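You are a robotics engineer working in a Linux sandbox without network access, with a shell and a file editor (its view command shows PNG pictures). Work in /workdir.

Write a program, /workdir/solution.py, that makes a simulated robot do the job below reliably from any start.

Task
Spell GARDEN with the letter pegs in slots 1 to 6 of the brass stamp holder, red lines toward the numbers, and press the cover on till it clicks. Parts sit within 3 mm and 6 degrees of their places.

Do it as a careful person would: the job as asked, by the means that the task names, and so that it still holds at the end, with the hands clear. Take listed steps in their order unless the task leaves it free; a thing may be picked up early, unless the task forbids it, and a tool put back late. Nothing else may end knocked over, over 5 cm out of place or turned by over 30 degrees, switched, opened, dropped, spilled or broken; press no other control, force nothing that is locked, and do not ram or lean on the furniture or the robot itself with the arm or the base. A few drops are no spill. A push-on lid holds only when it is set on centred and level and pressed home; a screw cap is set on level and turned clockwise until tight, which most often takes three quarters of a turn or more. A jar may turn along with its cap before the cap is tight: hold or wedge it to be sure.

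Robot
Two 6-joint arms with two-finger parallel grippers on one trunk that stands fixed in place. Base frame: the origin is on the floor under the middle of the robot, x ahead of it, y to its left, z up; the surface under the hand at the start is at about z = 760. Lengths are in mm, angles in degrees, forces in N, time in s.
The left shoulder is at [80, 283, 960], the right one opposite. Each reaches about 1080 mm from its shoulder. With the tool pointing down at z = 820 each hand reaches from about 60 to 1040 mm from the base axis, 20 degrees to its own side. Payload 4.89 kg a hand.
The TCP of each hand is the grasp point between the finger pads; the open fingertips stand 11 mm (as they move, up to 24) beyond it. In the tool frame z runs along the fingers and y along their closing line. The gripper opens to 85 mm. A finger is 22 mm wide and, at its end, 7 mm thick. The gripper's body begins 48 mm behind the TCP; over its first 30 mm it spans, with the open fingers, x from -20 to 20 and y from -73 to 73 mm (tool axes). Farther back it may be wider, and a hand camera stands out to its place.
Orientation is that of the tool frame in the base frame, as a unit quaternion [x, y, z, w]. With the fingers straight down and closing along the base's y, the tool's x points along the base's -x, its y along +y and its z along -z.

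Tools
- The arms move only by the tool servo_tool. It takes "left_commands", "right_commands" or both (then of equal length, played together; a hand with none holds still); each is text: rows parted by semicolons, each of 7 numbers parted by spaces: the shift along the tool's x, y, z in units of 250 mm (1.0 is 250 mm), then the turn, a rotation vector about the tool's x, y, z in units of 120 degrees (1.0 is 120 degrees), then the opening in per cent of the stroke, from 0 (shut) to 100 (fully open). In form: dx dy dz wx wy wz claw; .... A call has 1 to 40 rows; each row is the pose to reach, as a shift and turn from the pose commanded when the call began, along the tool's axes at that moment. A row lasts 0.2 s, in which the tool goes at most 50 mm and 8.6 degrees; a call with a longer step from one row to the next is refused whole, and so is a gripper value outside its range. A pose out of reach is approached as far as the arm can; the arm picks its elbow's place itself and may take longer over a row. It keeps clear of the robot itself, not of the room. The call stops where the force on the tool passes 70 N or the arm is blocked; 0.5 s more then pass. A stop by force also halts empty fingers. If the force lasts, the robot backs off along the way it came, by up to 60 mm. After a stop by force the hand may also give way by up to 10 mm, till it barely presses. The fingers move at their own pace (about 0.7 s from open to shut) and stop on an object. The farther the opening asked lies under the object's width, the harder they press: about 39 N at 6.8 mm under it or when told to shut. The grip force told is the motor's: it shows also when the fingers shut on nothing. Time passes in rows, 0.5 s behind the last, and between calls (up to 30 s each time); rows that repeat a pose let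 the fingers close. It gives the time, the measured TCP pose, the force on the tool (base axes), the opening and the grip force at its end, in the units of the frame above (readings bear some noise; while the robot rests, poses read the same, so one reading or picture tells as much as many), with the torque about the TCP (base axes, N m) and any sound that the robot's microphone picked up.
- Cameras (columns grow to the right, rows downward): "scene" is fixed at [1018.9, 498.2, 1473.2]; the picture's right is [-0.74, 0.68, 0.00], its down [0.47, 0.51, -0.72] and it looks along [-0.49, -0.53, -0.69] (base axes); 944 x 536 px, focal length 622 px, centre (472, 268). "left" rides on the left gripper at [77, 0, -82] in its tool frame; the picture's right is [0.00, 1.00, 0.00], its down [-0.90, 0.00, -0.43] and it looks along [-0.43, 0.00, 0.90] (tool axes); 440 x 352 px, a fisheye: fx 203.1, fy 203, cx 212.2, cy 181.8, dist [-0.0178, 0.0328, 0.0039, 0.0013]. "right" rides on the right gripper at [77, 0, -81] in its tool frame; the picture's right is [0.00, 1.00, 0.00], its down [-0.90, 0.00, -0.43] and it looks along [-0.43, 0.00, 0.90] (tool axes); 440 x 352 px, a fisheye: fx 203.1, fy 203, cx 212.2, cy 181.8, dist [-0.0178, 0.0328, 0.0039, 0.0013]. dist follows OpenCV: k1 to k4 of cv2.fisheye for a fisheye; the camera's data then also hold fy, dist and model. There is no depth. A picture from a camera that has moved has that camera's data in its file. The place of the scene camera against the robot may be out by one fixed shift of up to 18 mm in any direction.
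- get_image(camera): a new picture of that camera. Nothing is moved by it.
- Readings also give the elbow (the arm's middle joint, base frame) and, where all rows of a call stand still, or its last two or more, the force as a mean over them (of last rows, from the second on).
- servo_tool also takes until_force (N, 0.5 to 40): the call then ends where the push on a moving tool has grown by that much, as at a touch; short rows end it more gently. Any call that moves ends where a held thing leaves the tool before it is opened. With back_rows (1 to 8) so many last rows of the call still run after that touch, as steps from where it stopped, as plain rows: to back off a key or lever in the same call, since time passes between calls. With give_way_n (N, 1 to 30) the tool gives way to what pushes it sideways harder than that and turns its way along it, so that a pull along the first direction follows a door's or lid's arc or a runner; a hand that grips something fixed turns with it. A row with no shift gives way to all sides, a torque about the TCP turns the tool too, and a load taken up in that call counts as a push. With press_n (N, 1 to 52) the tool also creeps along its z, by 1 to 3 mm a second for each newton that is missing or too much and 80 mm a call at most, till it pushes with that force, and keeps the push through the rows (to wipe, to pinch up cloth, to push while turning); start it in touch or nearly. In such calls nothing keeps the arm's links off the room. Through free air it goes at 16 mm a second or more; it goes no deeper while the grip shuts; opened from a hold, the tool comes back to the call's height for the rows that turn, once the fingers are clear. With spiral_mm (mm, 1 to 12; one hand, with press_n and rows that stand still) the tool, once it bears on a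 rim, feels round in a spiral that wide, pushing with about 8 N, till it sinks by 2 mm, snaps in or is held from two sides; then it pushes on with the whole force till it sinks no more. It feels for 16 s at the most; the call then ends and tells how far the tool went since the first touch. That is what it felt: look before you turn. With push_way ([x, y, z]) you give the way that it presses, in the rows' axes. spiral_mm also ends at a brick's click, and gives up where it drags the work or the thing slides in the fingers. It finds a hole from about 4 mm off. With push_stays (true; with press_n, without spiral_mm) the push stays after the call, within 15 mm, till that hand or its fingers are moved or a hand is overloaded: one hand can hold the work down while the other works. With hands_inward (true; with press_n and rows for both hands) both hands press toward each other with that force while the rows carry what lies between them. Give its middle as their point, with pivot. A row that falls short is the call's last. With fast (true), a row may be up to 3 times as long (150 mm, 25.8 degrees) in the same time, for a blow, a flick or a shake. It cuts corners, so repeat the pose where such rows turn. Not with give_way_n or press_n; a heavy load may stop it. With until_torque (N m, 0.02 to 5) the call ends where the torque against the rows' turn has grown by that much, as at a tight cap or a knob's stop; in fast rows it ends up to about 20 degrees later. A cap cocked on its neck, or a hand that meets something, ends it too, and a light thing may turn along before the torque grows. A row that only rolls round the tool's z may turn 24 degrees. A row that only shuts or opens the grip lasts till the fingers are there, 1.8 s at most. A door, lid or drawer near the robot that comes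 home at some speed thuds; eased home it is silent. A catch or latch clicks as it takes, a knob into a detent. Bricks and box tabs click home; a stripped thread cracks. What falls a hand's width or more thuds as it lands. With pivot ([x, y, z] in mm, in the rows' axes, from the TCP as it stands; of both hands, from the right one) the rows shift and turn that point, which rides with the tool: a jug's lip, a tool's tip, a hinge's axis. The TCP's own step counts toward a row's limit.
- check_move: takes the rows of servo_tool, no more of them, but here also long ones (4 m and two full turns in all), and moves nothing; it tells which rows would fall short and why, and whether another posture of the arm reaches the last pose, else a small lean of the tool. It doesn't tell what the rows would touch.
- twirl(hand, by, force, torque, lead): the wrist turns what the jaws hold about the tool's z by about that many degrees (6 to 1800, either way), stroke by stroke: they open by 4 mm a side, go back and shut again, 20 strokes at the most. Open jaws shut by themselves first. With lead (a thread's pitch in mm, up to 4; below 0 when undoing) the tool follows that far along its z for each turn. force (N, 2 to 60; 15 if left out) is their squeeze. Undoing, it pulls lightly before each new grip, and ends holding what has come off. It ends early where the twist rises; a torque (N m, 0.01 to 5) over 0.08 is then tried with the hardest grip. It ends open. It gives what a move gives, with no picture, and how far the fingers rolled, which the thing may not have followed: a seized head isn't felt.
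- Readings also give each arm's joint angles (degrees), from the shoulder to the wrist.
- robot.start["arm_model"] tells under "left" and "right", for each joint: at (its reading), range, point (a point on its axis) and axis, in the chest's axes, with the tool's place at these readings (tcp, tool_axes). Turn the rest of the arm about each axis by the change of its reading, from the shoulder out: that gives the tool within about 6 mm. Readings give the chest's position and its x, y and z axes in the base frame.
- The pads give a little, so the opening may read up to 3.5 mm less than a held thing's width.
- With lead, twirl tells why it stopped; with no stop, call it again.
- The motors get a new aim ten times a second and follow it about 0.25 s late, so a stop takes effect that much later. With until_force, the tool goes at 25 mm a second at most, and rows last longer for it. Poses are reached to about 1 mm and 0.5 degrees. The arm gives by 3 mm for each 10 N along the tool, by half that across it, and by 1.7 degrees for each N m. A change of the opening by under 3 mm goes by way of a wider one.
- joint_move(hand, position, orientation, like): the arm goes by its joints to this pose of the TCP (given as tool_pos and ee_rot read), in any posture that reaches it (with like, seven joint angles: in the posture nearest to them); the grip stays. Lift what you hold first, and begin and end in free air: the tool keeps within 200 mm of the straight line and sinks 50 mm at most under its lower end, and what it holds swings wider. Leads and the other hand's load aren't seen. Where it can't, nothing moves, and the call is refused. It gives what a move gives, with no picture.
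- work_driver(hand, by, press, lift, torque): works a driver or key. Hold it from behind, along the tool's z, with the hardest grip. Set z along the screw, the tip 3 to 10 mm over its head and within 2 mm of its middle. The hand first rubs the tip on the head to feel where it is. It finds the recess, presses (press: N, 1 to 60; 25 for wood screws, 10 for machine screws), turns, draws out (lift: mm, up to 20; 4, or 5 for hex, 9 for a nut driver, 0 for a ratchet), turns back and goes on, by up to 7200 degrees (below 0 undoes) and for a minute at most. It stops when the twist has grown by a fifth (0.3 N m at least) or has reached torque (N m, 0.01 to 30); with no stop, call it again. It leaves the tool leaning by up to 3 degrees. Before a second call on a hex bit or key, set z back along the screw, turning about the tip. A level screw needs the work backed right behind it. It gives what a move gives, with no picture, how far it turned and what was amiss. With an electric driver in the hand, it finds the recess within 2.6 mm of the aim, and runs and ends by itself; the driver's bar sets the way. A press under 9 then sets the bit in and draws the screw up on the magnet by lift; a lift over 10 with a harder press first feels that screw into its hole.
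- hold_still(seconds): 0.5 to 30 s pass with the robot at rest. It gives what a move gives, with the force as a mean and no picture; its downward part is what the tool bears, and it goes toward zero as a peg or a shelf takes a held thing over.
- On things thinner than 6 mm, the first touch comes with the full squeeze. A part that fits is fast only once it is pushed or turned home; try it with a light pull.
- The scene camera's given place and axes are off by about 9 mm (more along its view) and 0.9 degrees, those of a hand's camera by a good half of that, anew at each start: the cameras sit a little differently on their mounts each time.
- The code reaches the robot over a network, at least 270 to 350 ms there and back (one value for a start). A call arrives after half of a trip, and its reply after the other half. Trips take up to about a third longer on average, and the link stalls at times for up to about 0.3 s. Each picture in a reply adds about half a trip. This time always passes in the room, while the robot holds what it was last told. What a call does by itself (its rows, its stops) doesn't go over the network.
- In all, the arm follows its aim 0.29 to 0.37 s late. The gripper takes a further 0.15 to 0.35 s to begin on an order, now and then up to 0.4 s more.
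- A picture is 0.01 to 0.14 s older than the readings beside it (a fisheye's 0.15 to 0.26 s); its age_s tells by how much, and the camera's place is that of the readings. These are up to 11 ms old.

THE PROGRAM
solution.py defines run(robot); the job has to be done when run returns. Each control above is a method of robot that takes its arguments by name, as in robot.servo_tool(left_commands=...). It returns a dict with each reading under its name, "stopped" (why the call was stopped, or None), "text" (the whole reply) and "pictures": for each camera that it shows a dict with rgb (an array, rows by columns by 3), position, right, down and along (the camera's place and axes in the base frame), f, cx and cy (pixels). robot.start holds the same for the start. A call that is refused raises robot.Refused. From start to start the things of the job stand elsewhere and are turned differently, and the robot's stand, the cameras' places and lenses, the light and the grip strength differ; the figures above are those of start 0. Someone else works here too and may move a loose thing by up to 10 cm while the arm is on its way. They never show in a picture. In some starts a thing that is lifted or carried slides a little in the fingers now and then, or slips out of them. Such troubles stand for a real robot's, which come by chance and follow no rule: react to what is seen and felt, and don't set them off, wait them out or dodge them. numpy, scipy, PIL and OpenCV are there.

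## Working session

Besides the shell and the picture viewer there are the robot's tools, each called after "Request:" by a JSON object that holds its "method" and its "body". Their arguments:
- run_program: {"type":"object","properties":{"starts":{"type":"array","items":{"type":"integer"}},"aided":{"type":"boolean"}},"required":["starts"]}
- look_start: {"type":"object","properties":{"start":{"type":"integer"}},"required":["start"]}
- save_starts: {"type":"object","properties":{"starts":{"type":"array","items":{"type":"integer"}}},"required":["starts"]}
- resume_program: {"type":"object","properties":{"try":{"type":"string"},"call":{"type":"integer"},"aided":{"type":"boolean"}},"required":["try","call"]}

Start 0 reads:
time: 0.0
left_tool_pos: [639.2, 369.5, 1048.6]
left_ee_rot: [0.0, 1.0, 0.0, 0.0]
left_contact_force: [-0.4, -0.1, -0.2]
left_moment: [0.03, 0.0, -0.03]
left_grip_width: 85.2
left_finger_force: 0.1
left_joint angles: [-8.3, 11.3, 0.0, 91.4, 102.7, 90.0, -8.4]
left_elbow: [144.9, 425.5, 1378.0]
right_tool_pos: [534.4, -169.0, 1105.5]
right_ee_rot: [0.0, 1.0, 0.001, 0.0]
right_contact_force: [-0.3, -1.2, -0.6]
right_moment: [-0.04, 0.0, -0.04]
right_grip_width: 85.2
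right_finger_force: 0.1
right_joint angles: [13.4, 3.9, 0.0, 91.4, 95.4, 89.9, 13.5]
right_elbow: [87.6, -403.5, 1382.9]
chest position: [-0.1, -0.1, 960.0]
chest axes: [[1.0, -0.0002, 0.0], [0.0002, 1.0, 0.0], [0.0, 0.0, 1.0]]
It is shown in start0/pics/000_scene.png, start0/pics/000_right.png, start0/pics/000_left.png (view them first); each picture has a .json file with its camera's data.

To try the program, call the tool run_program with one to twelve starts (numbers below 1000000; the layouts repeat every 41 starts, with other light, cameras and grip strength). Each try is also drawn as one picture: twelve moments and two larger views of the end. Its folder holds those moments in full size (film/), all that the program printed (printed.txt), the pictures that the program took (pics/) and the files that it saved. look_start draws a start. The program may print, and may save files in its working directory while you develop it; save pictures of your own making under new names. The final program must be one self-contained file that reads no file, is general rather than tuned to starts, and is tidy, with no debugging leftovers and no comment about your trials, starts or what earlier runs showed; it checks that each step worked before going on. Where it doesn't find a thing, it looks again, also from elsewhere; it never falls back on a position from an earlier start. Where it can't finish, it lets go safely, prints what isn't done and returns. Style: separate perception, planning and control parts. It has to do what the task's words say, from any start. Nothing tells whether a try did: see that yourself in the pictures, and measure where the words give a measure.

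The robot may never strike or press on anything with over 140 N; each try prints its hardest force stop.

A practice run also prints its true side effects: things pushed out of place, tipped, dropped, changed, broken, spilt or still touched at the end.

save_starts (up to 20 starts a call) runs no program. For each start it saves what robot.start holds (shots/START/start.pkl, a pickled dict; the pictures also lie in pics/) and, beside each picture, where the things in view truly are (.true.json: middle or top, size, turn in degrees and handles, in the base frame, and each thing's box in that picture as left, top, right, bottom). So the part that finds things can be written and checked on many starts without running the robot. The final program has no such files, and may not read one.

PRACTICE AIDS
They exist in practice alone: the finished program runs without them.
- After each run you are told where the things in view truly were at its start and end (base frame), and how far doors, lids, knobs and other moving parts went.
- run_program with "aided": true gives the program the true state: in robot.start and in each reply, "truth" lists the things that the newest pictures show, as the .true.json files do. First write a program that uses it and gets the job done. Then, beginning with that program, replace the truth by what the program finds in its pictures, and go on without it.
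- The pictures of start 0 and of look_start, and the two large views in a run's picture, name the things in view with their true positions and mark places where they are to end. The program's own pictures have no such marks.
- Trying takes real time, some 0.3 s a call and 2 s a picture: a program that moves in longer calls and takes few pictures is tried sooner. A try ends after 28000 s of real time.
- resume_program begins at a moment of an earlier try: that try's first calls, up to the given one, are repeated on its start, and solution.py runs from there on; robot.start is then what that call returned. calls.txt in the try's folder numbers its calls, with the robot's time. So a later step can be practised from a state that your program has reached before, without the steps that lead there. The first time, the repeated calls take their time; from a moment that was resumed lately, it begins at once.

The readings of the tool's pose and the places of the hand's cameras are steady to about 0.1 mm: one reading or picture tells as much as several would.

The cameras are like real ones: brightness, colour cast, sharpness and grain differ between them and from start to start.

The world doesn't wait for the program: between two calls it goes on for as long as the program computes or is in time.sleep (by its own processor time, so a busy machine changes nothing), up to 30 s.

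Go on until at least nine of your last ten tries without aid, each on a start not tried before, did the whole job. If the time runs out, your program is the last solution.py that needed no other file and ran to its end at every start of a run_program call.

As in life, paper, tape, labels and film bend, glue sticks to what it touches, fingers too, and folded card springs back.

```bash
cd /workdir; ls -laR . | head -50; cat start0/pics/*.json; nproc; free -g; python3 --version
```

```text
.:
total 16
drwxr-xr-x  4 agent agent 4096 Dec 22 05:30 .
drwxr-xr-x 22 root  root  4096 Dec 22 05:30 ..
drwxr-xr-x  2 agent agent 4096 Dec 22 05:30 pics
drwxr-xr-x  3 agent agent 4096 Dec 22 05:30 start0

./pics:
total 8
drwxr-xr-x 2 agent agent 4096 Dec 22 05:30 .
drwxr-xr-x 4 agent agent 4096 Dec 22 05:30 ..

./start0:
total 12
drwxr-xr-x 3 agent agent 4096 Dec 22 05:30 .
drwxr-xr-x 4 agent agent 4096 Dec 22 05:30 ..
drwxr-xr-x 2 agent agent 4096 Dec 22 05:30 pics

./start0/pics:
total 1236
drwxr-xr-x 2 agent agent   4096 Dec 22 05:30 .
drwxr-xr-x 3 agent agent   4096 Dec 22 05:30 ..
-rw-r--r-- 1 agent agent    270 Jan  1  1970 000_left.json
-rw-r--r-- 1 agent agent 219313 Jan  1  1970 000_left.png
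-rw-r--r-- 1 agent agent    270 Jan  1  1970 000_right.json
-rw-r--r-- 1 agent agent 219930 Jan  1  1970 000_right.png
-rw-r--r-- 1 agent agent    197 Jan  1  1970 000_scene.json
-rw-r--r-- 1 agent agent 800971 Jan  1  1970 000_scene.png
{"position": [562.9, 368.3, 1129.9], "right": [-0.0012, 1.0, -0.001], "down": [0.9028, 0.0015, 0.4301], "along": [0.4301, -0.0003, -0.9028], "f": 203.1, "cx": 212.2, "cy": 181.8, "fy": 203.0, "dist": [-0.0178, 0.0328, 0.0039, 0.0013], "model": "fisheye", "age_s": 0.249}{"position": [456.3, -169.2, 1186.0], "right": [-0.0006, 1.0, 0.0006], "down": [0.9024, 0.0003, 0.4311], "along": [0.4311, 0.0008, -0.9024], "f": 203.1, "cx": 212.2, "cy": 181.8, "fy": 203.0, "dist": [-0.0178, 0.0328, 0.0039, 0.0013], "model": "fisheye", "age_s": 0.252}{"position": [1018.9, 498.2, 1473.2], "right": [-0.7354, 0.6776, 0.0], "down": [0.4692, 0.5092, -0.7215], "along": [-0.4889, -0.5306, -0.6924], "f": 622.4, "cx": 472.0, "cy": 268.0, "age_s": 0.029}2
               total        used        free      shared  buff/cache   available
Mem:               3           0           3           0           0           3
Swap:              0           0           0
Python 3.13.15
```

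View /workdir/start0/pics/000_scene.png

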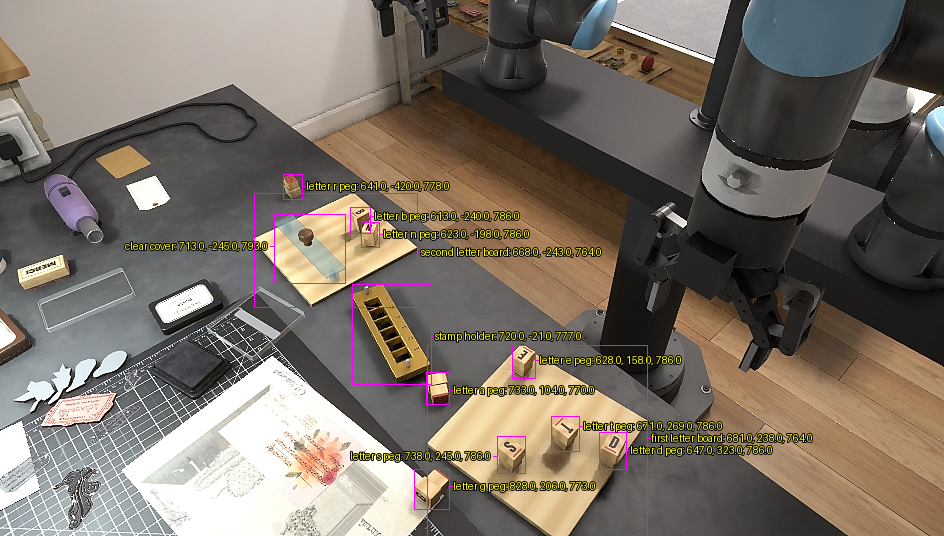

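View /workdir/start0/pics/000_right.png

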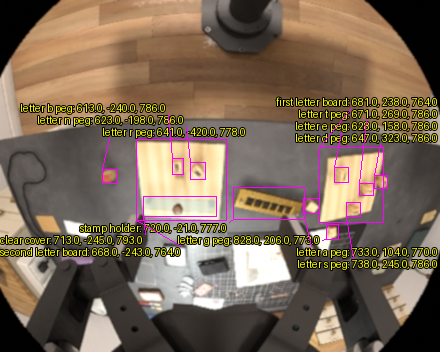

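View /workdir/start0/pics/000_left.png

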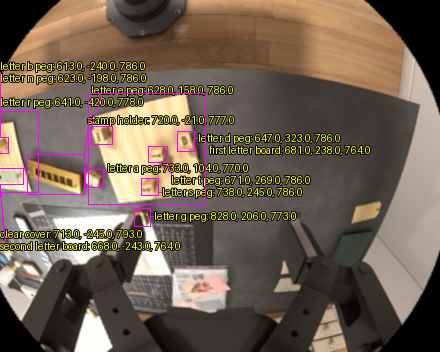

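Request:
{"method": "save_starts", "body": {"starts": [0,1,2,3,4,5,6,7,8,9,10,11,12,13,14,15,16,17,18,19]}}

```text
shots/0: start.pkl, pics/000_scene.true.json, pics/000_right.true.json, pics/000_left.true.json
shots/1: start.pkl, pics/000_scene.true.json, pics/000_right.true.json, pics/000_left.true.json
shots/2: start.pkl, pics/000_scene.true.json, pics/000_right.true.json, pics/000_left.true.json
shots/3: start.pkl, pics/000_scene.true.json, pics/000_right.true.json, pics/000_left.true.json
shots/4: start.pkl, pics/000_scene.true.json, pics/000_right.true.json, pics/000_left.true.json
shots/5: start.pkl, pics/000_scene.true.json, pics/000_right.true.json, pics/000_left.true.json
shots/6: start.pkl, pics/000_scene.true.json, pics/000_right.true.json, pics/000_left.true.json
shots/7: start.pkl, pics/000_scene.true.json, pics/000_right.true.json, pics/000_left.true.json
shots/8: start.pkl, pics/000_scene.true.json, pics/000_right.true.json, pics/000_left.true.json
shots/9: start.pkl, pics/000_scene.true.json, pics/000_right.true.json, pics/000_left.true.json
shots/10: start.pkl, pics/000_scene.true.json, pics/000_right.true.json, pics/000_left.true.json
shots/11: start.pkl, pics/000_scene.true.json, pics/000_right.true.json, pics/000_left.true.json
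shots/12: start.pkl, pics/000_scene.true.json, pics/000_right.true.json, pics/000_left.true.json
shots/13: start.pkl, pics/000_scene.true.json, pics/000_right.true.json, pics/000_left.true.json
shots/14: start.pkl, pics/000_scene.true.json, pics/000_right.true.json, pics/000_left.true.json
shots/15: start.pkl, pics/000_scene.true.json, pics/000_right.true.json, pics/000_left.true.json
shots/16: start.pkl, pics/000_scene.true.json, pics/000_right.true.json, pics/000_left.true.json
shots/17: start.pkl, pics/000_scene.true.json, pics/000_right.true.json, pics/000_left.true.json
shots/18: start.pkl, pics/000_scene.true.json, pics/000_right.true.json, pics/000_left.true.json
shots/19: start.pkl, pics/000_scene.true.json, pics/000_right.true.json, pics/000_left.true.json
```

```bash
cd /workdir; ls shots shots/0 shots/0/pics; cat shots/0/pics/*scene*.true.json; python3 -c "
import pickle
d=pickle.load(open('shots/0/start.pkl','rb'))
for k,v in d.items():
    if k=='pictures':
        for c,p in v.items(): print(c,{a:(b if a!='rgb' else b.shape) for a,b in p.items()})
    else: print(k,':',v)
"; pip list 2>/dev/null
```

```text
shots:
0
1
10
11
12
13
14
15
16
17
18
19
2
3
4
5
6
7
8
9

shots/0:
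pics
start.pkl

shots/0/pics:
000_left.json
000_left.png
000_left.true.json
000_right.json
000_right.png
000_right.true.json
000_scene.json
000_scene.png
000_scene.true.json
{"time_s": 0.0, "things": [{"name": "stamp holder", "centre": [720.0, -21.0, 777.0], "size": [176.0, 50.0, 35.0], "yaw": -105.0, "tilt": 0, "foot_top_z": [760.0, 795.0], "box": [352, 284, 431, 384]}, {"name": "letter g peg", "centre": [828.0, 206.0, 773.0], "size": [21.0, 26.0, 37.0], "yaw": -172.0, "tilt": 81, "foot_top_z": [760.0, 786.0], "box": [414, 469, 449, 509]}, {"name": "letter a peg", "centre": [733.0, 104.0, 770.0], "size": [21.0, 26.0, 37.0], "yaw": 60.0, "tilt": 90, "foot_top_z": [760.0, 781.0], "box": [426, 372, 449, 404]}, {"name": "letter r peg", "centre": [641.0, -420.0, 778.0], "size": [21.0, 26.0, 37.0], "yaw": 174.0, "tilt": 180, "foot_top_z": [760.0, 797.0], "box": [283, 174, 302, 199]}, {"name": "letter d peg", "centre": [647.0, 323.0, 786.0], "size": [21.0, 26.0, 37.0], "yaw": 104.0, "tilt": 0, "foot_top_z": [768.0, 805.0], "box": [599, 432, 626, 469]}, {"name": "letter e peg", "centre": [628.0, 158.0, 786.0], "size": [21.0, 26.0, 37.0], "yaw": -81.0, "tilt": 0, "foot_top_z": [768.0, 805.0], "box": [512, 345, 535, 378]}, {"name": "letter n peg", "centre": [623.0, -198.0, 786.0], "size": [21.0, 26.0, 37.0], "yaw": -52.0, "tilt": 0, "foot_top_z": [768.0, 805.0], "box": [361, 222, 379, 247]}, {"name": "clear cover", "centre": [713.0, -245.0, 793.0], "size": [174.0, 34.0, 50.0], "yaw": -93.0, "tilt": 0, "foot_top_z": [768.0, 818.0], "box": [274, 214, 345, 283]}, {"name": "letter t peg", "centre": [671.0, 269.0, 786.0], "size": [21.0, 26.0, 37.0], "yaw": 3.0, "tilt": 0, "foot_top_z": [768.0, 805.0], "box": [551, 416, 579, 451]}, {"name": "letter s peg", "centre": [738.0, 245.0, 786.0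], "size": [21.0, 26.0, 37.0], "yaw": -176.0, "tilt": 0, "foot_top_z": [768.0, 805.0], "box": [497, 436, 525, 473]}, {"name": "first letter board", "centre": [681.0, 238.0, 764.0], "size": [200.0, 200.0, 8.0], "yaw": -81.0, "tilt": 0, "foot_top_z": [760.0, 768.0], "box": [427, 345, 647, 536]}, {"name": "letter b peg", "centre": [613.0, -240.0, 786.0], "size": [21.0, 26.0, 37.0], "yaw": 90.0, "tilt": 0, "foot_top_z": [768.0, 805.0], "box": [350, 207, 370, 233]}, {"name": "second letter board", "centre": [668.0, -243.0, 764.0], "size": [200.0, 200.0, 8.0], "yaw": -93.0, "tilt": 0, "foot_top_z": [760.0, 768.0], "box": [254, 193, 417, 307]}]}stopped : None
text : time: 0.0
left_tool_pos: [639.2, 369.5, 1048.6]
left_ee_rot: [0.0, 1.0, 0.0, 0.0]
left_contact_force: [-0.4, -0.1, -0.2]
left_moment: [0.03, 0.0, -0.03]
left_grip_width: 85.2
left_finger_force: 0.1
left_joint angles: [-8.3, 11.3, 0.0, 91.4, 102.7, 90.0, -8.4]
left_elbow: [144.9, 425.5, 1378.0]
right_tool_pos: [534.4, -169.0, 1105.5]
right_ee_rot: [0.0, 1.0, 0.001, 0.0]
right_contact_force: [-0.3, -1.2, -0.6]
right_moment: [-0.04, 0.0, -0.04]
right_grip_width: 85.2
right_finger_force: 0.1
right_joint angles: [13.4, 3.9, 0.0, 91.4, 95.4, 89.9, 13.5]
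right_elbow: [87.6, -403.5, 1382.9]
chest position: [-0.1, -0.1, 960.0]
chest axes: [[1.0, -0.0002, 0.0], [0.0002, 1.0, 0.0], [0.0, 0.0, 1.0]]
time : 0.0
left_tool_pos : [639.2, 369.5, 1048.6]
left_ee_rot : [0.0, 1.0, 0.0, 0.0]
left_contact_force : [-0.4, -0.1, -0.2]
left_moment : [0.03, 0.0, -0.03]
left_grip_width : 85.2
left_finger_force : 0.1
left_joint angles : [-8.3, 11.3, 0.0, 91.4, 102.7, 90.0, -8.4]
left_elbow : [144.9, 425.5, 1378.0]
right_tool_pos : [534.4, -169.0, 1105.5]
right_ee_rot : [0.0, 1.0, 0.001, 0.0]
right_contact_force : [-0.3, -1.2, -0.6]
right_moment : [-0.04, 0.0, -0.04]
right_grip_width : 85.2
right_finger_force : 0.1
right_joint angles : [13.4, 3.9, 0.0, 91.4, 95.4, 89.9, 13.5]
right_elbow : [87.6, -403.5, 1382.9]
chest position : [-0.1, -0.1, 960.0]
chest axes : [[1.0, -0.0002, 0.0], [0.0002, 1.0, 0.0], [0.0, 0.0, 1.0]]
scene {'position': array([1018.9,  498.2, 1473.2]), 'right': array([-0.7354,  0.6776,  0.    ]), 'down': array([ 0.4692,  0.5092, -0.7215]), 'along': array([-0.4889, -0.5306, -0.6924]), 'f': 622.4, 'cx': 472.0, 'cy': 268.0, 'age_s': 0.029, 'rgb': (536, 944, 3)}
right {'position': array([ 456.3, -169.2, 1186. ]), 'right': array([-6.e-04,  1.e+00,  6.e-04]), 'down': array([9.024e-01, 3.000e-04, 4.311e-01]), 'along': array([ 4.311e-01,  8.000e-04, -9.024e-01]), 'f': 203.1, 'cx': 212.2, 'cy': 181.8, 'fy': 203.0, 'dist': array([-0.0178,  0.0328,  0.0039,  0.0013]), 'model': 'fisheye', 'age_s': 0.252, 'rgb': (352, 440, 3)}
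left {'position': array([ 562.9,  368.3, 1129.9]), 'right': array([-0.0012,  1.    , -0.001 ]), 'down': array([0.9028, 0.0015, 0.4301]), 'along': array([ 4.301e-01, -3.000e-04, -9.028e-01]), 'f': 203.1, 'cx': 212.2, 'cy': 181.8, 'fy': 203.0, 'dist': array([-0.0178,  0.0328,  0.0039,  0.0013]), 'model': 'fisheye', 'age_s': 0.249, 'rgb': (352, 440, 3)}
arm_model : {'left': {'at': [-8.35, 11.29, 0.0, 91.4, 102.69, 90.0, -8.36], 'range': [[-170.0, 170.0], [-95.0, 112.0], [0.0, 0.0], [2.0, 164.0], [-66.0, 273.0], [-170.0, 170.0], [-175.0, 175.0]], 'point': [[60.0, 420.0, 0.0], [80.0, 283.5, 0.0], [80.0, 283.5, 0.0], [143.4, 425.2, 416.8], [521.7, 480.7, 330.6], [540.2, 355.0, 330.6], [639.1, 369.5, 230.6]], 'axis': [[0.0, 0.0, -1.0], [-0.1452, 0.9894, 0.0], [0.0, 0.0, 0.0], [-0.1452, 0.9894, 0.0], [0.1452, -0.9894, 0.0], [0.9894, 0.1452, -0.0001], [0.0001, 0.0001, 1.0]], 'slides': [False, False, False, False, False, False, False], 'tcp': [639.1, 369.5, 88.6], 'tool_axes': [[-1.0, 0.0002, 0.0001], [0.0002, 1.0, -0.0001], [-0.0001, -0.0001, -1.0]]}, 'right': {'at': [13.42, 3.94, 0.0, 91.44, 95.44, 89.95, 13.46], 'range': [[-170.0, 170.0], [-95.0, 112.0], [0.0, 0.0], [2.0, 164.0], [-66.0, 273.0], [-170.0, 170.0], [-175.0, 175.0]], 'point': [[60.0, -420.0, 0.0], [28.0, -285.8, 0.0], [28.0, -285.8, 0.0], [86.8, -406.4, 424.0], [466.4, -315.8, 387.2], [436.9, -192.3, 387.2], [534.3, -168.9, 287.3]], 'axis': [[0.0, 0.0, 1.0], [-0.2322, 0.9727, 0.0], [0.0, 0.0, 0.0], [-0.2322, 0.9727, 0.0], [0.2322, -0.9727, 0.0], [-0.9727, -0.2322, -0.001], [0.0008, 0.0011, -1.0]], 'slides': [False, False, False, False, False, False, False], 'tcp': [534.4, -168.8, 145.3], 'tool_axes': [[-1.0, 0.0006, -0.0008], [0.0006, 1.0, 0.0011], [0.0008, 0.0011, -1.0]]}}
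```

Request:
{"method": "save_starts", "body": {"starts": [20,21,22,23,24,25,26,27,28,29,30,31,32,33,34,35,36,37,38,39]}}

```text
shots/20: start.pkl, pics/000_scene.true.json, pics/000_right.true.json, pics/000_left.true.json
shots/21: start.pkl, pics/000_scene.true.json, pics/000_right.true.json, pics/000_left.true.json
shots/22: start.pkl, pics/000_scene.true.json, pics/000_right.true.json, pics/000_left.true.json
shots/23: start.pkl, pics/000_scene.true.json, pics/000_right.true.json, pics/000_left.true.json
shots/24: start.pkl, pics/000_scene.true.json, pics/000_right.true.json, pics/000_left.true.json
shots/25: start.pkl, pics/000_scene.true.json, pics/000_right.true.json, pics/000_left.true.json
shots/26: start.pkl, pics/000_scene.true.json, pics/000_right.true.json, pics/000_left.true.json
shots/27: start.pkl, pics/000_scene.true.json, pics/000_right.true.json, pics/000_left.true.json
shots/28: start.pkl, pics/000_scene.true.json, pics/000_right.true.json, pics/000_left.true.json
shots/29: start.pkl, pics/000_scene.true.json, pics/000_right.true.json, pics/000_left.true.json
shots/30: start.pkl, pics/000_scene.true.json, pics/000_right.true.json, pics/000_left.true.json
shots/31: start.pkl, pics/000_scene.true.json, pics/000_right.true.json, pics/000_left.true.json
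shots/32: start.pkl, pics/000_scene.true.json, pics/000_right.true.json, pics/000_left.true.json
shots/33: start.pkl, pics/000_scene.true.json, pics/000_right.true.json, pics/000_left.true.json
shots/34: start.pkl, pics/000_scene.true.json, pics/000_right.true.json, pics/000_left.true.json
shots/35: start.pkl, pics/000_scene.true.json, pics/000_right.true.json, pics/000_left.true.json
shots/36: start.pkl, pics/000_scene.true.json, pics/000_right.true.json, pics/000_left.true.json
shots/37: start.pkl, pics/000_scene.true.json, pics/000_right.true.json, pics/000_left.true.json
shots/38: start.pkl, pics/000_scene.true.json, pics/000_right.true.json, pics/000_left.true.json
shots/39: start.pkl, pics/000_scene.true.json, pics/000_right.true.json, pics/000_left.true.json
```

Request:
{"method": "save_starts", "body": {"starts": [40,41,42,43]}}

```text
shots/40: start.pkl, pics/000_scene.true.json, pics/000_right.true.json, pics/000_left.true.json
shots/41: start.pkl, pics/000_scene.true.json, pics/000_right.true.json, pics/000_left.true.json
shots/42: start.pkl, pics/000_scene.true.json, pics/000_right.true.json, pics/000_left.true.json
shots/43: start.pkl, pics/000_scene.true.json, pics/000_right.true.json, pics/000_left.true.json
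```

```bash
cd /workdir; python3 -m pip list 2>/dev/null; python3 -c "
import cv2, numpy, scipy, PIL; print(cv2.__version__, numpy.__version__, scipy.__version__, PIL.__version__)
"; which gcc g++ cc; fc-list | head; ls /usr/share/fonts -R | head -30
python3 -c "
import json
for s in range(44):
    T={}
    for c in ['scene','left','right']:
        for t in json.load(open(f'shots/{s}/pics/000_{c}.true.json'))['things']: T.setdefault(t['name'],t)
    print('start',s)
    for n in sorted(T):
        t=T[n]; print('   ',n,t['centre'],t['size'],t['yaw'],t['tilt'],t['foot_top_z'], {k:v for k,v in t.items() if k not in ['name','centre','size','yaw','tilt','foot_top_z','box']})
" | head -220
```

```text
4.12.0 2.3.5 1.16.1 12.3.0
start 0
    clear cover [713.0, -245.0, 793.0] [174.0, 34.0, 50.0] -93.0 0 [768.0, 818.0] {}
    first letter board [681.0, 238.0, 764.0] [200.0, 200.0, 8.0] -81.0 0 [760.0, 768.0] {}
    letter a peg [733.0, 104.0, 770.0] [21.0, 26.0, 37.0] 60.0 90 [760.0, 781.0] {}
    letter b peg [613.0, -240.0, 786.0] [21.0, 26.0, 37.0] 90.0 0 [768.0, 805.0] {}
    letter d peg [647.0, 323.0, 786.0] [21.0, 26.0, 37.0] 104.0 0 [768.0, 805.0] {}
    letter e peg [628.0, 158.0, 786.0] [21.0, 26.0, 37.0] -81.0 0 [768.0, 805.0] {}
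    letter g peg [828.0, 206.0, 773.0] [21.0, 26.0, 37.0] -172.0 81 [760.0, 786.0] {}
    letter n peg [623.0, -198.0, 786.0] [21.0, 26.0, 37.0] -52.0 0 [768.0, 805.0] {}
    letter r peg [641.0, -420.0, 778.0] [21.0, 26.0, 37.0] 174.0 180 [760.0, 797.0] {}
    letter s peg [738.0, 245.0, 786.0] [21.0, 26.0, 37.0] -176.0 0 [768.0, 805.0] {}
    letter t peg [671.0, 269.0, 786.0] [21.0, 26.0, 37.0] 3.0 0 [768.0, 805.0] {}
    second letter board [668.0, -243.0, 764.0] [200.0, 200.0, 8.0] -93.0 0 [760.0, 768.0] {}
    stamp holder [720.0, -21.0, 777.0] [176.0, 50.0, 35.0] -105.0 0 [760.0, 795.0] {}
start 1
    clear cover [597.0, -353.0, 789.0] [174.0, 34.0, 50.0] 156.0 3 [760.0, 819.0] {}
    first letter board [628.0, 203.0, 764.0] [200.0, 200.0, 8.0] -85.0 0 [760.0, 768.0] {}
    ink pad lid [864.0, -278.0, 766.0] [92.0, 69.0, 13.0] -4.0 0 [760.0, 773.0] {}
    letter a peg [548.0, 264.0, 786.0] [21.0, 26.0, 37.0] -88.0 0 [768.0, 805.0] {}
    letter b peg [575.0, -240.0, 786.0] [21.0, 26.0, 37.0] 93.0 0 [768.0, 805.0] {}
    letter d peg [551.0, 146.0, 786.0] [21.0, 26.0, 37.0] 0.0 0 [768.0, 805.0] {}
    letter e peg [677.0, 303.0, 786.0] [21.0, 26.0, 37.0] 103.0 0 [768.0, 805.0] {}
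    letter g peg [587.0, 297.0, 786.0] [21.0, 26.0, 37.0] 111.0 0 [768.0, 805.0] {}
    letter n peg [725.0, -266.0, 786.0] [21.0, 26.0, 37.0] -143.0 0 [768.0, 805.0] {}
    letter r peg [537.0, -250.0, 786.0] [21.0, 26.0, 37.0] -9.0 0 [768.0, 805.0] {}
    letter s peg [686.0, 205.0, 786.0] [21.0, 26.0, 37.0] 180.0 0 [768.0, 805.0] {}
    letter t peg [621.0, 234.0, 786.0] [21.0, 26.0, 37.0] -1.0 0 [768.0, 805.0] {}
    long lettering stamp [802.0, -172.0, 764.0] [88.0, 15.0, 3.0] 103.0 180 [762.0, 765.0] {}
    second letter board [630.0, -240.0, 764.0] [200.0, 200.0, 8.0] -90.0 0 [760.0, 768.0] {}
    square acrylic block [802.0, -172.0, 770.0] [102.0, 102.0, 10.0] -77.0 0 [765.0, 775.0] {}
    stamp holder [626.0, 8.0, 777.0] [176.0, 50.0, 35.0] 173.0 0 [760.0, 795.0] {}
start 2
    clear cover [694.0, -251.0, 789.0] [174.0, 34.0, 50.0] -32.0 3 [760.0, 819.0] {}
    first letter board [626.0, 338.0, 764.0] [200.0, 200.0, 8.0] -98.0 0 [760.0, 768.0] {}
    letter a peg [540.0, 309.0, 786.0] [21.0, 26.0, 37.0] -144.0 0 [768.0, 805.0] {}
    letter b peg [553.0, -155.0, 786.0] [21.0, 26.0, 37.0] 83.0 0 [768.0, 805.0] {}
    letter d peg [548.0, 250.0, 786.0] [21.0, 26.0, 37.0] -51.0 0 [768.0, 805.0] {}
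    letter e peg [698.0, 174.0, 773.0] [21.0, 26.0, 37.0] -171.0 90 [760.0, 786.0] {}
    letter g peg [726.0, 341.0, 786.0] [21.0, 26.0, 37.0] 7.0 0 [768.0, 805.0] {}
    letter n peg [569.0, -251.0, 786.0] [21.0, 26.0, 37.0] 83.0 0 [768.0, 805.0] {}
    letter r peg [539.0, -29.0, 778.0] [21.0, 26.0, 37.0] 25.0 0 [760.0, 797.0] {}
    letter s peg [683.0, 328.0, 786.0] [21.0, 26.0, 37.0] 167.0 0 [768.0, 805.0] {}
    letter t peg [626.0, 370.0, 786.0] [21.0, 26.0, 37.0] -14.0 0 [768.0, 805.0] {}
    long lettering stamp [802.0, -72.0, 764.0] [88.0, 15.0, 3.0] 103.0 180 [762.0, 765.0] {}
    second letter board [607.0, -165.0, 764.0] [200.0, 200.0, 8.0] -100.0 0 [760.0, 768.0] {}
    square acrylic block [802.0, -72.0, 770.0] [102.0, 102.0, 10.0] -77.0 0 [765.0, 775.0] {}
    stamp holder [657.0, 85.0, 777.0] [176.0, 50.0, 35.0] -73.0 0 [760.0, 795.0] {}
start 3
    clear cover [629.0, -75.0, 793.0] [174.0, 34.0, 50.0] 0.0 0 [768.0, 818.0] {}
    first letter board [631.0, 285.0, 764.0] [200.0, 200.0, 8.0] -85.0 0 [760.0, 768.0] {}
    letter a peg [731.0, 224.0, 786.0] [21.0, 26.0, 37.0] 60.0 0 [768.0, 805.0] {}
    letter b peg [559.0, -159.0, 786.0] [21.0, 26.0, 37.0] 85.0 0 [768.0, 805.0] {}
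    letter d peg [603.0, 365.0, 786.0] [21.0, 26.0, 37.0] 86.0 0 [768.0, 805.0] {}
    letter e peg [516.0, 159.0, 778.0] [21.0, 26.0, 37.0] -150.0 0 [760.0, 797.0] {}
    letter g peg [577.0, 248.0, 786.0] [21.0, 26.0, 37.0] -176.0 0 [768.0, 805.0] {}
    letter n peg [589.0, -313.0, 770.0] [21.0, 26.0, 37.0] 68.0 90 [760.0, 781.0] {}
    letter r peg [752.0, -248.0, 770.0] [21.0, 26.0, 37.0] 2.0 90 [760.0, 781.0] {}
    letter s peg [689.0, 289.0, 786.0] [21.0, 26.0, 37.0] -180.0 0 [768.0, 805.0] {}
    letter t peg [623.0, 317.0, 786.0] [21.0, 26.0, 37.0] -1.0 0 [768.0, 805.0] {}
    long lettering stamp [802.0, -122.0, 764.0] [88.0, 15.0, 3.0] 103.0 180 [762.0, 765.0] {}
    pink ledger card [866.0, 83.0, 763.0] [166.0, 103.0, 0.0] -82.0 0 [763.0, 763.0] {}
    second letter board [613.0, -167.0, 764.0] [200.0, 200.0, 8.0] -98.0 0 [760.0, 768.0] {}
    square acrylic block [802.0, -122.0, 770.0] [102.0, 102.0, 10.0] -77.0 0 [765.0, 775.0] {}
    stamp holder [629.0, 54.0, 777.0] [176.0, 50.0, 35.0] -80.0 0 [760.0, 795.0] {}
start 4
    clear cover [663.0, -282.0, 793.0] [174.0, 34.0, 50.0] -70.0 0 [768.0, 818.0] {}
    first letter board [621.0, 180.0, 764.0] [200.0, 200.0, 8.0] -110.0 0 [760.0, 768.0] {}
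    letter a peg [668.0, 111.0, 786.0] [21.0, 26.0, 37.0] 120.0 0 [768.0, 805.0] {}
    letter b peg [575.0, -290.0, 786.0] [21.0, 26.0, 37.0] 93.0 0 [768.0, 805.0] {}
    letter d peg [572.0, 197.0, 786.0] [21.0, 26.0, 37.0] 54.0 0 [768.0, 805.0] {}
    letter e peg [634.0, 277.0, 786.0] [21.0, 26.0, 37.0] 8.0 0 [768.0, 805.0] {}
    letter g peg [526.0, 120.0, 786.0] [21.0, 26.0, 37.0] 46.0 0 [768.0, 805.0] {}
    letter n peg [480.0, -233.0, 773.0] [21.0, 26.0, 37.0] 91.0 90 [760.0, 786.0] {}
    letter r peg [745.0, -366.0, 778.0] [21.0, 26.0, 37.0] 71.0 0 [760.0, 797.0] {}
    letter s peg [675.0, 158.0, 786.0] [21.0, 26.0, 37.0] 155.0 0 [768.0, 805.0] {}
    letter t peg [627.0, 212.0, 786.0] [21.0, 26.0, 37.0] -26.0 0 [768.0, 805.0] {}
    long lettering stamp [802.0, -222.0, 764.0] [88.0, 15.0, 3.0] 103.0 180 [762.0, 765.0] {}
    second letter board [630.0, -290.0, 764.0] [200.0, 200.0, 8.0] -90.0 0 [760.0, 768.0] {}
    square acrylic block [802.0, -222.0, 770.0] [102.0, 102.0, 10.0] -77.0 0 [765.0, 775.0] {}
    stamp holder [622.0, -52.0, 777.0] [176.0, 50.0, 35.0] -32.0 0 [760.0, 795.0] {}
start 5
    clear cover [643.0, -272.0, 789.0] [174.0, 34.0, 50.0] 94.0 3 [760.0, 819.0] {}
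    first letter board [628.0, 307.0, 764.0] [200.0, 200.0, 8.0] -95.0 0 [760.0, 768.0] {}
    letter a peg [629.0, 289.0, 786.0] [21.0, 26.0, 37.0] 95.0 0 [768.0, 805.0] {}
    letter b peg [554.0, -212.0, 786.0] [21.0, 26.0, 37.0] 106.0 0 [768.0, 805.0] {}
    letter d peg [508.0, 163.0, 773.0] [21.0, 26.0, 37.0] 164.0 90 [760.0, 786.0] {}
    letter e peg [632.0, 381.0, 786.0] [21.0, 26.0, 37.0] -5.0 0 [768.0, 805.0] {}
    letter g peg [730.0, 366.0, 786.0] [21.0, 26.0, 37.0] -154.0 0 [768.0, 805.0] {}
    letter n peg [523.0, -118.0, 786.0] [21.0, 26.0, 37.0] 3.0 0 [768.0, 805.0] {}
    letter r peg [610.0, -156.0, 786.0] [21.0, 26.0, 37.0] -142.0 0 [768.0, 805.0] {}
    letter s peg [685.0, 300.0, 786.0] [21.0, 26.0, 37.0] 170.0 0 [768.0, 805.0] {}
    letter t peg [625.0, 339.0, 786.0] [21.0, 26.0, 37.0] -11.0 0 [768.0, 805.0] {}
    long lettering stamp [802.0, -122.0, 764.0] [88.0, 15.0, 3.0] 103.0 180 [762.0, 765.0] {}
    second letter board [607.0, -200.0, 764.0] [200.0, 200.0, 8.0] -77.0 0 [760.0, 768.0] {}
    square acrylic block [802.0, -122.0, 770.0] [102.0, 102.0, 10.0] -77.0 0 [765.0, 775.0] {}
    stamp holder [626.0, 80.0, 777.0] [176.0, 50.0, 35.0] -168.0 0 [760.0, 795.0] {}
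start 6
    clear cover [755.0, -337.0, 789.0] [174.0, 34.0, 50.0] -41.0 3 [760.0, 819.0] {}
    first letter board [672.0, 261.0, 764.0] [200.0, 200.0, 8.0] -85.0 0 [760.0, 768.0] {}
    ink pad lid [914.0, -278.0, 766.0] [92.0, 69.0, 13.0] -4.0 0 [760.0, 773.0] {}
    letter a peg [757.0, 114.0, 778.0] [21.0, 26.0, 37.0] -124.0 0 [760.0, 797.0] {}
    letter b peg [624.0, -261.0, 786.0] [21.0, 26.0, 37.0] 93.0 0 [768.0, 805.0] {}
    letter d peg [663.0, 334.0, 786.0] [21.0, 26.0, 37.0] 143.0 0 [768.0, 805.0] {}
    letter e peg [749.0, 307.0, 786.0] [21.0, 26.0, 37.0] 102.0 0 [768.0, 805.0] {}
    letter g peg [799.0, 290.0, 771.0] [21.0, 26.0, 37.0] 7.0 84 [758.0, 784.0] {}
    letter n peg [712.0, -210.0, 786.0] [21.0, 26.0, 37.0] 105.0 0 [768.0, 805.0] {}
    letter r peg [541.0, -173.0, 770.0] [21.0, 26.0, 37.0] -179.0 90 [760.0, 781.0] {}
    letter s peg [730.0, 265.0, 786.0] [21.0, 26.0, 37.0] -180.0 0 [768.0, 805.0] {}
    letter t peg [664.0, 293.0, 786.0] [21.0, 26.0, 37.0] -1.0 0 [768.0, 805.0] {}
    long lettering stamp [852.0, -172.0, 764.0] [88.0, 15.0, 3.0] 103.0 180 [762.0, 765.0] {}
    second letter board [679.0, -261.0, 764.0] [200.0, 200.0, 8.0] -90.0 0 [760.0, 768.0] {}
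    square acrylic block [852.0, -172.0, 770.0] [102.0, 102.0, 10.0] -77.0 0 [765.0, 775.0] {}
    stamp holder [677.0, -46.0, 777.0] [176.0, 50.0, 35.0] 146.0 0 [760.0, 795.0] {}
start 7
    clear cover [720.0, -299.0, 793.0] [174.0, 34.0, 50.0] -89.0 0 [768.0, 818.0] {}
    first letter board [693.0, 163.0, 764.0] [200.0, 200.0, 8.0] -94.0 0 [760.0, 768.0] {}
    ink pad lid [914.0, -328.0, 766.0] [92.0, 69.0, 13.0] -4.0 0 [760.0, 773.0] {}
    letter a peg [753.0, 97.0, 786.0] [21.0, 26.0, 37.0] -122.0 0 [768.0, 805.0] {}
    letter b peg [620.0, -301.0, 786.0] [21.0, 26.0, 37.0] 94.0 0 [768.0, 805.0] {}
    letter d peg [615.0, 122.0, 786.0] [21.0, 26.0, 37.0] -143.0 0 [768.0, 805.0] {}
    letter e peg [794.0, 213.0, 786.0] [21.0, 26.0, 37.0] -27.0 0 [768.0, 805.0] {}
    letter g peg [616.0, 246.0, 786.0] [21.0, 26.0, 37.0] 17.0 0 [768.0, 805.0] {}
    letter n peg [766.0, -337.0, 786.0] [21.0, 26.0, 37.0] -34.0 0 [768.0, 805.0] {}
    letter r peg [575.0, -250.0, 786.0] [21.0, 26.0, 37.0] 30.0 0 [768.0, 805.0] {}
    letter s peg [750.0, 156.0, 786.0] [21.0, 26.0, 37.0] 171.0 0 [768.0, 805.0] {}
    letter t peg [690.0, 195.0, 786.0] [21.0, 26.0, 37.0] -10.0 0 [768.0, 805.0] {}
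    long lettering stamp [852.0, -222.0, 764.0] [88.0, 15.0, 3.0] 103.0 180 [762.0, 765.0] {}
    second letter board [675.0, -299.0, 764.0] [200.0, 200.0, 8.0] -89.0 0 [760.0, 768.0] {}
    square acrylic block [852.0, -222.0, 770.0] [102.0, 102.0, 10.0] -77.0 0 [765.0, 775.0] {}
    stamp holder [683.0, -79.0, 777.0] [176.0, 50.0, 35.0] 52.0 0 [760.0, 795.0] {}
start 8
    clear cover [698.0, -144.0, 789.0] [174.0, 34.0, 50.0] 9.0 3 [760.0, 819.0] {}
    first letter board [613.0, 382.0, 764.0] [200.0, 200.0, 8.0] -88.0 0 [760.0, 768.0] {}
    ink pad lid [864.0, -128.0, 766.0] [92.0, 69.0, 13.0] -4.0 0 [760.0, 773.0] {}
    letter a peg [582.0, 344.0, 786.0] [21.0, 26.0, 37.0] 28.0 0 [768.0, 805.0] {}
    letter b peg [560.0, -98.0, 786.0] [21.0, 26.0, 37.0] 92.0 0 [768.0, 805.0] {}
    letter d peg [547.0, 511.0, 773.0] [21.0, 26.0, 37.0] -11.0 82 [757.0, 788.0] {}
    letter e peg [633.0, 288.0, 786.0] [21.0, 26.0, 37.0] -37.0 0 [768.0, 805.0] {}
    letter g peg [603.0, 475.0, 786.0] [21.0, 26.0, 37.0] -48.0 0 [768.0, 805.0] {}
    letter n peg [587.0, -240.0, 770.0] [21.0, 26.0, 37.0] -117.0 90 [760.0, 781.0] {}
    letter r peg [519.0, -181.0, 786.0] [21.0, 26.0, 37.0] 71.0 0 [768.0, 805.0] {}
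    letter s peg [672.0, 382.0, 786.0] [21.0, 26.0, 37.0] 177.0 0 [768.0, 805.0] {}
    letter t peg [607.0, 413.0, 786.0] [21.0, 26.0, 37.0] -4.0 0 [768.0, 805.0] {}
    long lettering stamp [802.0, -22.0, 764.0] [88.0, 15.0, 3.0] 103.0 180 [762.0, 765.0] {}
    second letter board [615.0, -99.0, 764.0] [200.0, 200.0, 8.0] -91.0 0 [760.0, 768.0] {}
    square acrylic block [802.0, -22.0, 770.0] [102.0, 102.0, 10.0] -77.0 0 [765.0, 775.0] {}
    stamp holder [631.0, 106.0, 777.0] [176.0, 50.0, 35.0] 36.0 0 [760.0, 795.0] {}
start 9
    clear cover [657.0, -148.0, 789.0] [174.0, 34.0, 50.0] 116.0 3 [760.0, 819.0] {}
    first letter board [631.0, 376.0, 764.0] [200.0, 200.0, 8.0] -103.0 0 [760.0, 768.0] {}
    letter a peg [547.0, 430.0, 786.0] [21.0, 26.0, 37.0] -19.0 0 [768.0, 805.0] {}
    letter b peg [559.0, -106.0, 786.0] [21.0, 26.0, 37.0] 94.0 0 [768.0, 805.0] {}
    letter d peg [622.0, 362.0, 786.0] [21.0, 26.0, 37.0] 0.0 0 [768.0, 805.0] {}
    letter e peg [650.0, 445.0, 786.0] [21.0, 26.0, 37.0] -120.0 0 [768.0, 805.0] {}
    letter g peg [608.0, 326.0, 786.0] [21.0, 26.0, 37.0] 77.0 0 [768.0, 805.0] {}
    letter n peg [670.0, -21.0, 786.0] [21.0, 26.0, 37.0] 108.0 0 [768.0, 805.0] {}
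    letter r peg [515.0, -41.0, 786.0] [21.0, 26.0, 37.0] 99.0 0 [768.0, 805.0] {}
    letter s peg [687.0, 361.0, 786.0] [21.0, 26.0, 37.0] 162.0 0 [768.0, 805.0] {}
    letter t peg [633.0, 408.0, 786.0] [21.0, 26.0, 37.0] -19.0 0 [768.0, 805.0] {}
    long lettering stamp [802.0, -21.0, 764.0] [88.0, 15.0, 3.0] 103.0 180 [762.0, 765.0] {}
    second letter board [614.0, -105.0, 764.0] [200.0, 200.0, 8.0] -89.0 0 [760.0, 768.0] {}
    square acrylic block [802.0, -21.0, 770.0] [102.0, 102.0, 10.0] -77.0 0 [765.0, 775.0] {}
    stamp holder [632.0, 140.0, 777.0] [176.0, 50.0, 35.0] 13.0 0 [760.0, 795.0] {}
start 10
    clear cover [702.0, -352.0, 789.0] [174.0, 34.0, 50.0] -7.0 3 [760.0, 819.0] {}
    first letter board [617.0, 171.0, 764.0] [200.0, 200.0, 8.0] -74.0 0 [760.0, 768.0] {}
    letter a peg [655.0, 281.0, 786.0] [21.0, 26.0, 37.0] -104.0 0 [768.0, 805.0] {}
    letter b peg [575.0, -290.0, 786.0] [21.0, 26.0, 37.0] 93.0 0 [768.0, 805.0] {}
    letter d peg [744.0, 145.0, 778.0] [21.0, 26.0, 37.0] 41.0 0 [760.0, 797.0] {}
    letter e peg [598.0, 329.0, 770.0] [21.0, 26.0, 37.0] 129.0 90 [760.0, 781.0] {}
    letter g peg [691.0, 66.0, 778.0] [21.0, 26.0, 37.0] -84.0 0 [760.0, 797.0] {}
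    letter n peg [483.0, -273.0, 773.0] [21.0, 26.0, 37.0] -87.0 82 [757.0, 788.0] {}
    letter r peg [562.0, -146.0, 770.0] [21.0, 26.0, 37.0] 81.0 90 [760.0, 781.0] {}
    letter s peg [673.0, 186.0, 786.0] [21.0, 26.0, 37.0] -169.0 0 [768.0, 805.0] {}
    letter t peg [604.0, 201.0, 786.0] [21.0, 26.0, 37.0] 10.0 0 [768.0, 805.0] {}
    long lettering stamp [802.0, -222.0, 764.0] [88.0, 15.0, 3.0] 103.0 180 [762.0, 765.0] {}
    second letter board [630.0, -290.0, 764.0] [200.0, 200.0, 8.0] -90.0 0 [760.0, 768.0] {}
    square acrylic block [802.0, -222.0, 770.0] [102.0, 102.0, 10.0] -77.0 0 [765.0, 775.0] {}
    stamp holder [667.0, -63.0, 777.0] [176.0, 50.0, 35.0] -77.0 0 [760.0, 795.0] {}
start 11
    clear cover [653.0, -304.0, 789.0] [174.0, 34.0, 50.0] 82.0 3 [760.0, 819.0] {}
    first letter board [630.0, 270.0, 764.0] [200.0, 200.0, 8.0] -90.0 0 [760.0, 768.0] {}
    letter a peg [723.0, 183.0, 786.0] [21.0, 26.0, 37.0] -140.0 0 [768.0, 805.0] {}
    letter b peg [550.0, -197.0, 786.0] [21.0, 26.0, 37.0] 83.0 0 [768.0, 805.0] {}
    letter d peg [656.0, 222.0, 786.0] [21.0, 26.0, 37.0] 41.0 0 [768.0, 805.0] {}
    letter e peg [540.0, 171.0, 786.0] [21.0, 26.0, 37.0] 159.0 0 [768.0, 805.0] {}
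    letter g peg [515.0, 235.0, 778.0] [21.0, 26.0, 37.0] 11.0 0 [760.0, 797.0] {}
    letter n peg [610.0, -168.0, 786.0] [21.0, 26.0, 37.0] -19.0 0 [768.0, 805.0] {}
    letter r peg [593.0, -296.0, 786.0] [21.0, 26.0, 37.0] -63.0 0 [768.0, 805.0] {}
    letter s peg [688.0, 268.0, 786.0] [21.0, 26.0, 37.0] 175.0 0 [768.0, 805.0] {}
    letter t peg [625.0, 302.0, 786.0] [21.0, 26.0, 37.0] -6.0 0 [768.0, 805.0] {}
    long lettering stamp [802.0, -122.0, 764.0] [88.0, 15.0, 3.0] 103.0 180 [762.0, 765.0] {}
    pink ledger card [866.0, 83.0, 763.0] [166.0, 103.0, 0.0] -82.0 0 [763.0, 763.0] {}
    second letter board [604.0, -206.0, 764.0] [200.0, 200.0, 8.0] -100.0 0 [760.0, 768.0] {}
    square acrylic block [802.0, -122.0, 770.0] [102.0, 102.0, 10.0] -77.0 0 [765.0, 775.0] {}
    stamp holder [647.0, 30.0, 777.0] [176.0, 50.0, 35.0] -49.0 0 [760.0, 795.0] {}
start 12
    clear cover [653.0, -188.0, 789.0] [174.0, 34.0, 50.0] 103.0 3 [760.0, 819.0] {}
    first letter board [617.0, 370.0, 764.0] [200.0, 200.0, 8.0] -84.0 0 [760.0, 768.0] {}
    letter a peg [692.0, 328.0, 786.0] [21.0, 26.0, 37.0] -95.0 0 [768.0, 805.0] {}
    letter b peg [563.0, -71.0, 786.0] [21.0, 26.0, 37.0] 92.0 0 [768.0, 805.0] {}
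    letter d peg [551.0, 291.0, 786.0] [21.0, 26.0, 37.0] 81.0 0 [768.0, 805.0] {}
    letter e peg [621.0, 335.0, 786.0] [21.0, 26.0, 37.0] 57.0 0 [768.0, 805.0] {}
    letter g peg [561.0, 518.0, 773.0] [21.0, 26.0, 37.0] -33.0 90 [760.0, 786.0] {}
    letter n peg [520.0, -152.0, 786.0] [21.0, 26.0, 37.0] 34.0 0 [768.0, 805.0] {}
    letter r peg [521.0, -31.0, 786.0] [21.0, 26.0, 37.0] 180.0 0 [768.0, 805.0] {}
    letter s peg [674.0, 374.0, 786.0] [21.0, 26.0, 37.0] -179.0 0 [768.0, 805.0] {}
    letter t peg [608.0, 401.0, 786.0] [21.0, 26.0, 37.0] 0.0 0 [768.0, 805.0] {}
    long lettering stamp [802.0, -22.0, 764.0] [88.0, 15.0, 3.0] 103.0 180 [762.0, 765.0] {}
    second letter board [618.0, -72.0, 764.0] [200.0, 200.0, 8.0] -91.0 0 [760.0, 768.0] {}
    square acrylic block [802.0, -22.0, 770.0] [102.0, 102.0, 10.0] -77.0 0 [765.0, 775.0] {}
    stamp holder [638.0, 167.0, 777.0] [176.0, 50.0, 35.0] 25.0 0 [760.0, 795.0] {}
start 13
    clear cover [651.0, -237.0, 789.0] [174.0, 34.0, 50.0] 111.0 3 [760.0, 819.0] {}
    first letter board [628.0, 316.0, 764.0] [200.0, 200.0, 8.0] -86.0 0 [760.0, 768.0] {}
    ink pad lid [864.0, -178.0, 766.0] [92.0, 69.0, 13.0] -4.0 0 [760.0, 773.0] {}
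    letter a peg [477.0, 305.0, 770.0] [21.0, 26.0, 37.0] -4.0 90 [760.0, 781.0] {}
    letter b peg [569.0, -156.0, 786.0] [21.0, 26.0, 37.0] 96.0 0 [768.0, 805.0] {}
    letter d peg [569.0, 299.0, 786.0] [21.0, 26.0, 37.0] -169.0 0 [768.0, 805.0] {}
    letter e peg [555.0, 471.0, 770.0] [21.0, 26.0, 37.0] 78.0 90 [760.0, 781.0] {}which: no gcc in (/usr/local/sbin:/usr/local/bin:/usr/sbin:/usr/bin:/sbin:/bin)
which: no g++ in (/usr/local/sbin:/usr/local/bin:/usr/sbin:/usr/bin:/sbin:/bin)
which: no cc in (/usr/local/sbin:/usr/local/bin:/usr/sbin:/usr/bin:/sbin:/bin)
bash: fc-list: command not found
ls: cannot access '/usr/share/fonts': No such file or directory
Traceback (most recent call last):
  File "<string>", line 9, in <module>
    t=T[n]; print('   ',n,t['centre'],t['size'],t['yaw'],t['tilt'],t['foot_top_z'], {k:v for k,v in t.items() if k not in ['name','centre','size','yaw','tilt','foot_top_z','box']})
            ~~~~~^^^^^^^^^^^^^^^^^^^^^^^^^^^^^^^^^^^^^^^^^^^^^^^^^^^^^^^^^^^^^^^^^^^^^^^^^^^^^^^^^^^^^^^^^^^^^^^^^^^^^^^^^^^^^^^^^^^^^^^^^^^^^^^^^^^^^^^^^^^^^^^^^^^^^^^^^^^^^^^^^^^
BrokenPipeError: [Errno 32] Broken pipe
```

```bash
cd /workdir; mkdir -p tmp; cat > crop.py <<'E'
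import sys,cv2,json,numpy as np
def crop(s,name,scale=8,pad=8,cam='scene'):
    im=cv2.imread(f'shots/{s}/pics/000_{cam}.png')
    for t in json.load(open(f'shots/{s}/pics/000_{cam}.true.json'))['things']:
        if t['name']==name:
            l,tp,r,b=t['box']; 
            c=im[max(0,tp-pad):b+pad,max(0,l-pad):r+pad]
            return cv2.resize(c,None,fx=scale,fy=scale,interpolation=cv2.INTER_CUBIC)
E
python3 -c "
import cv2
im=cv2.imread('shots/0/pics/000_scene.png')
cv2.imwrite('tmp/a.png',cv2.resize(im[150:536,230:680],None,fx=3,fy=3,interpolation=cv2.INTER_CUBIC))
"
```

```text
(no output)
```

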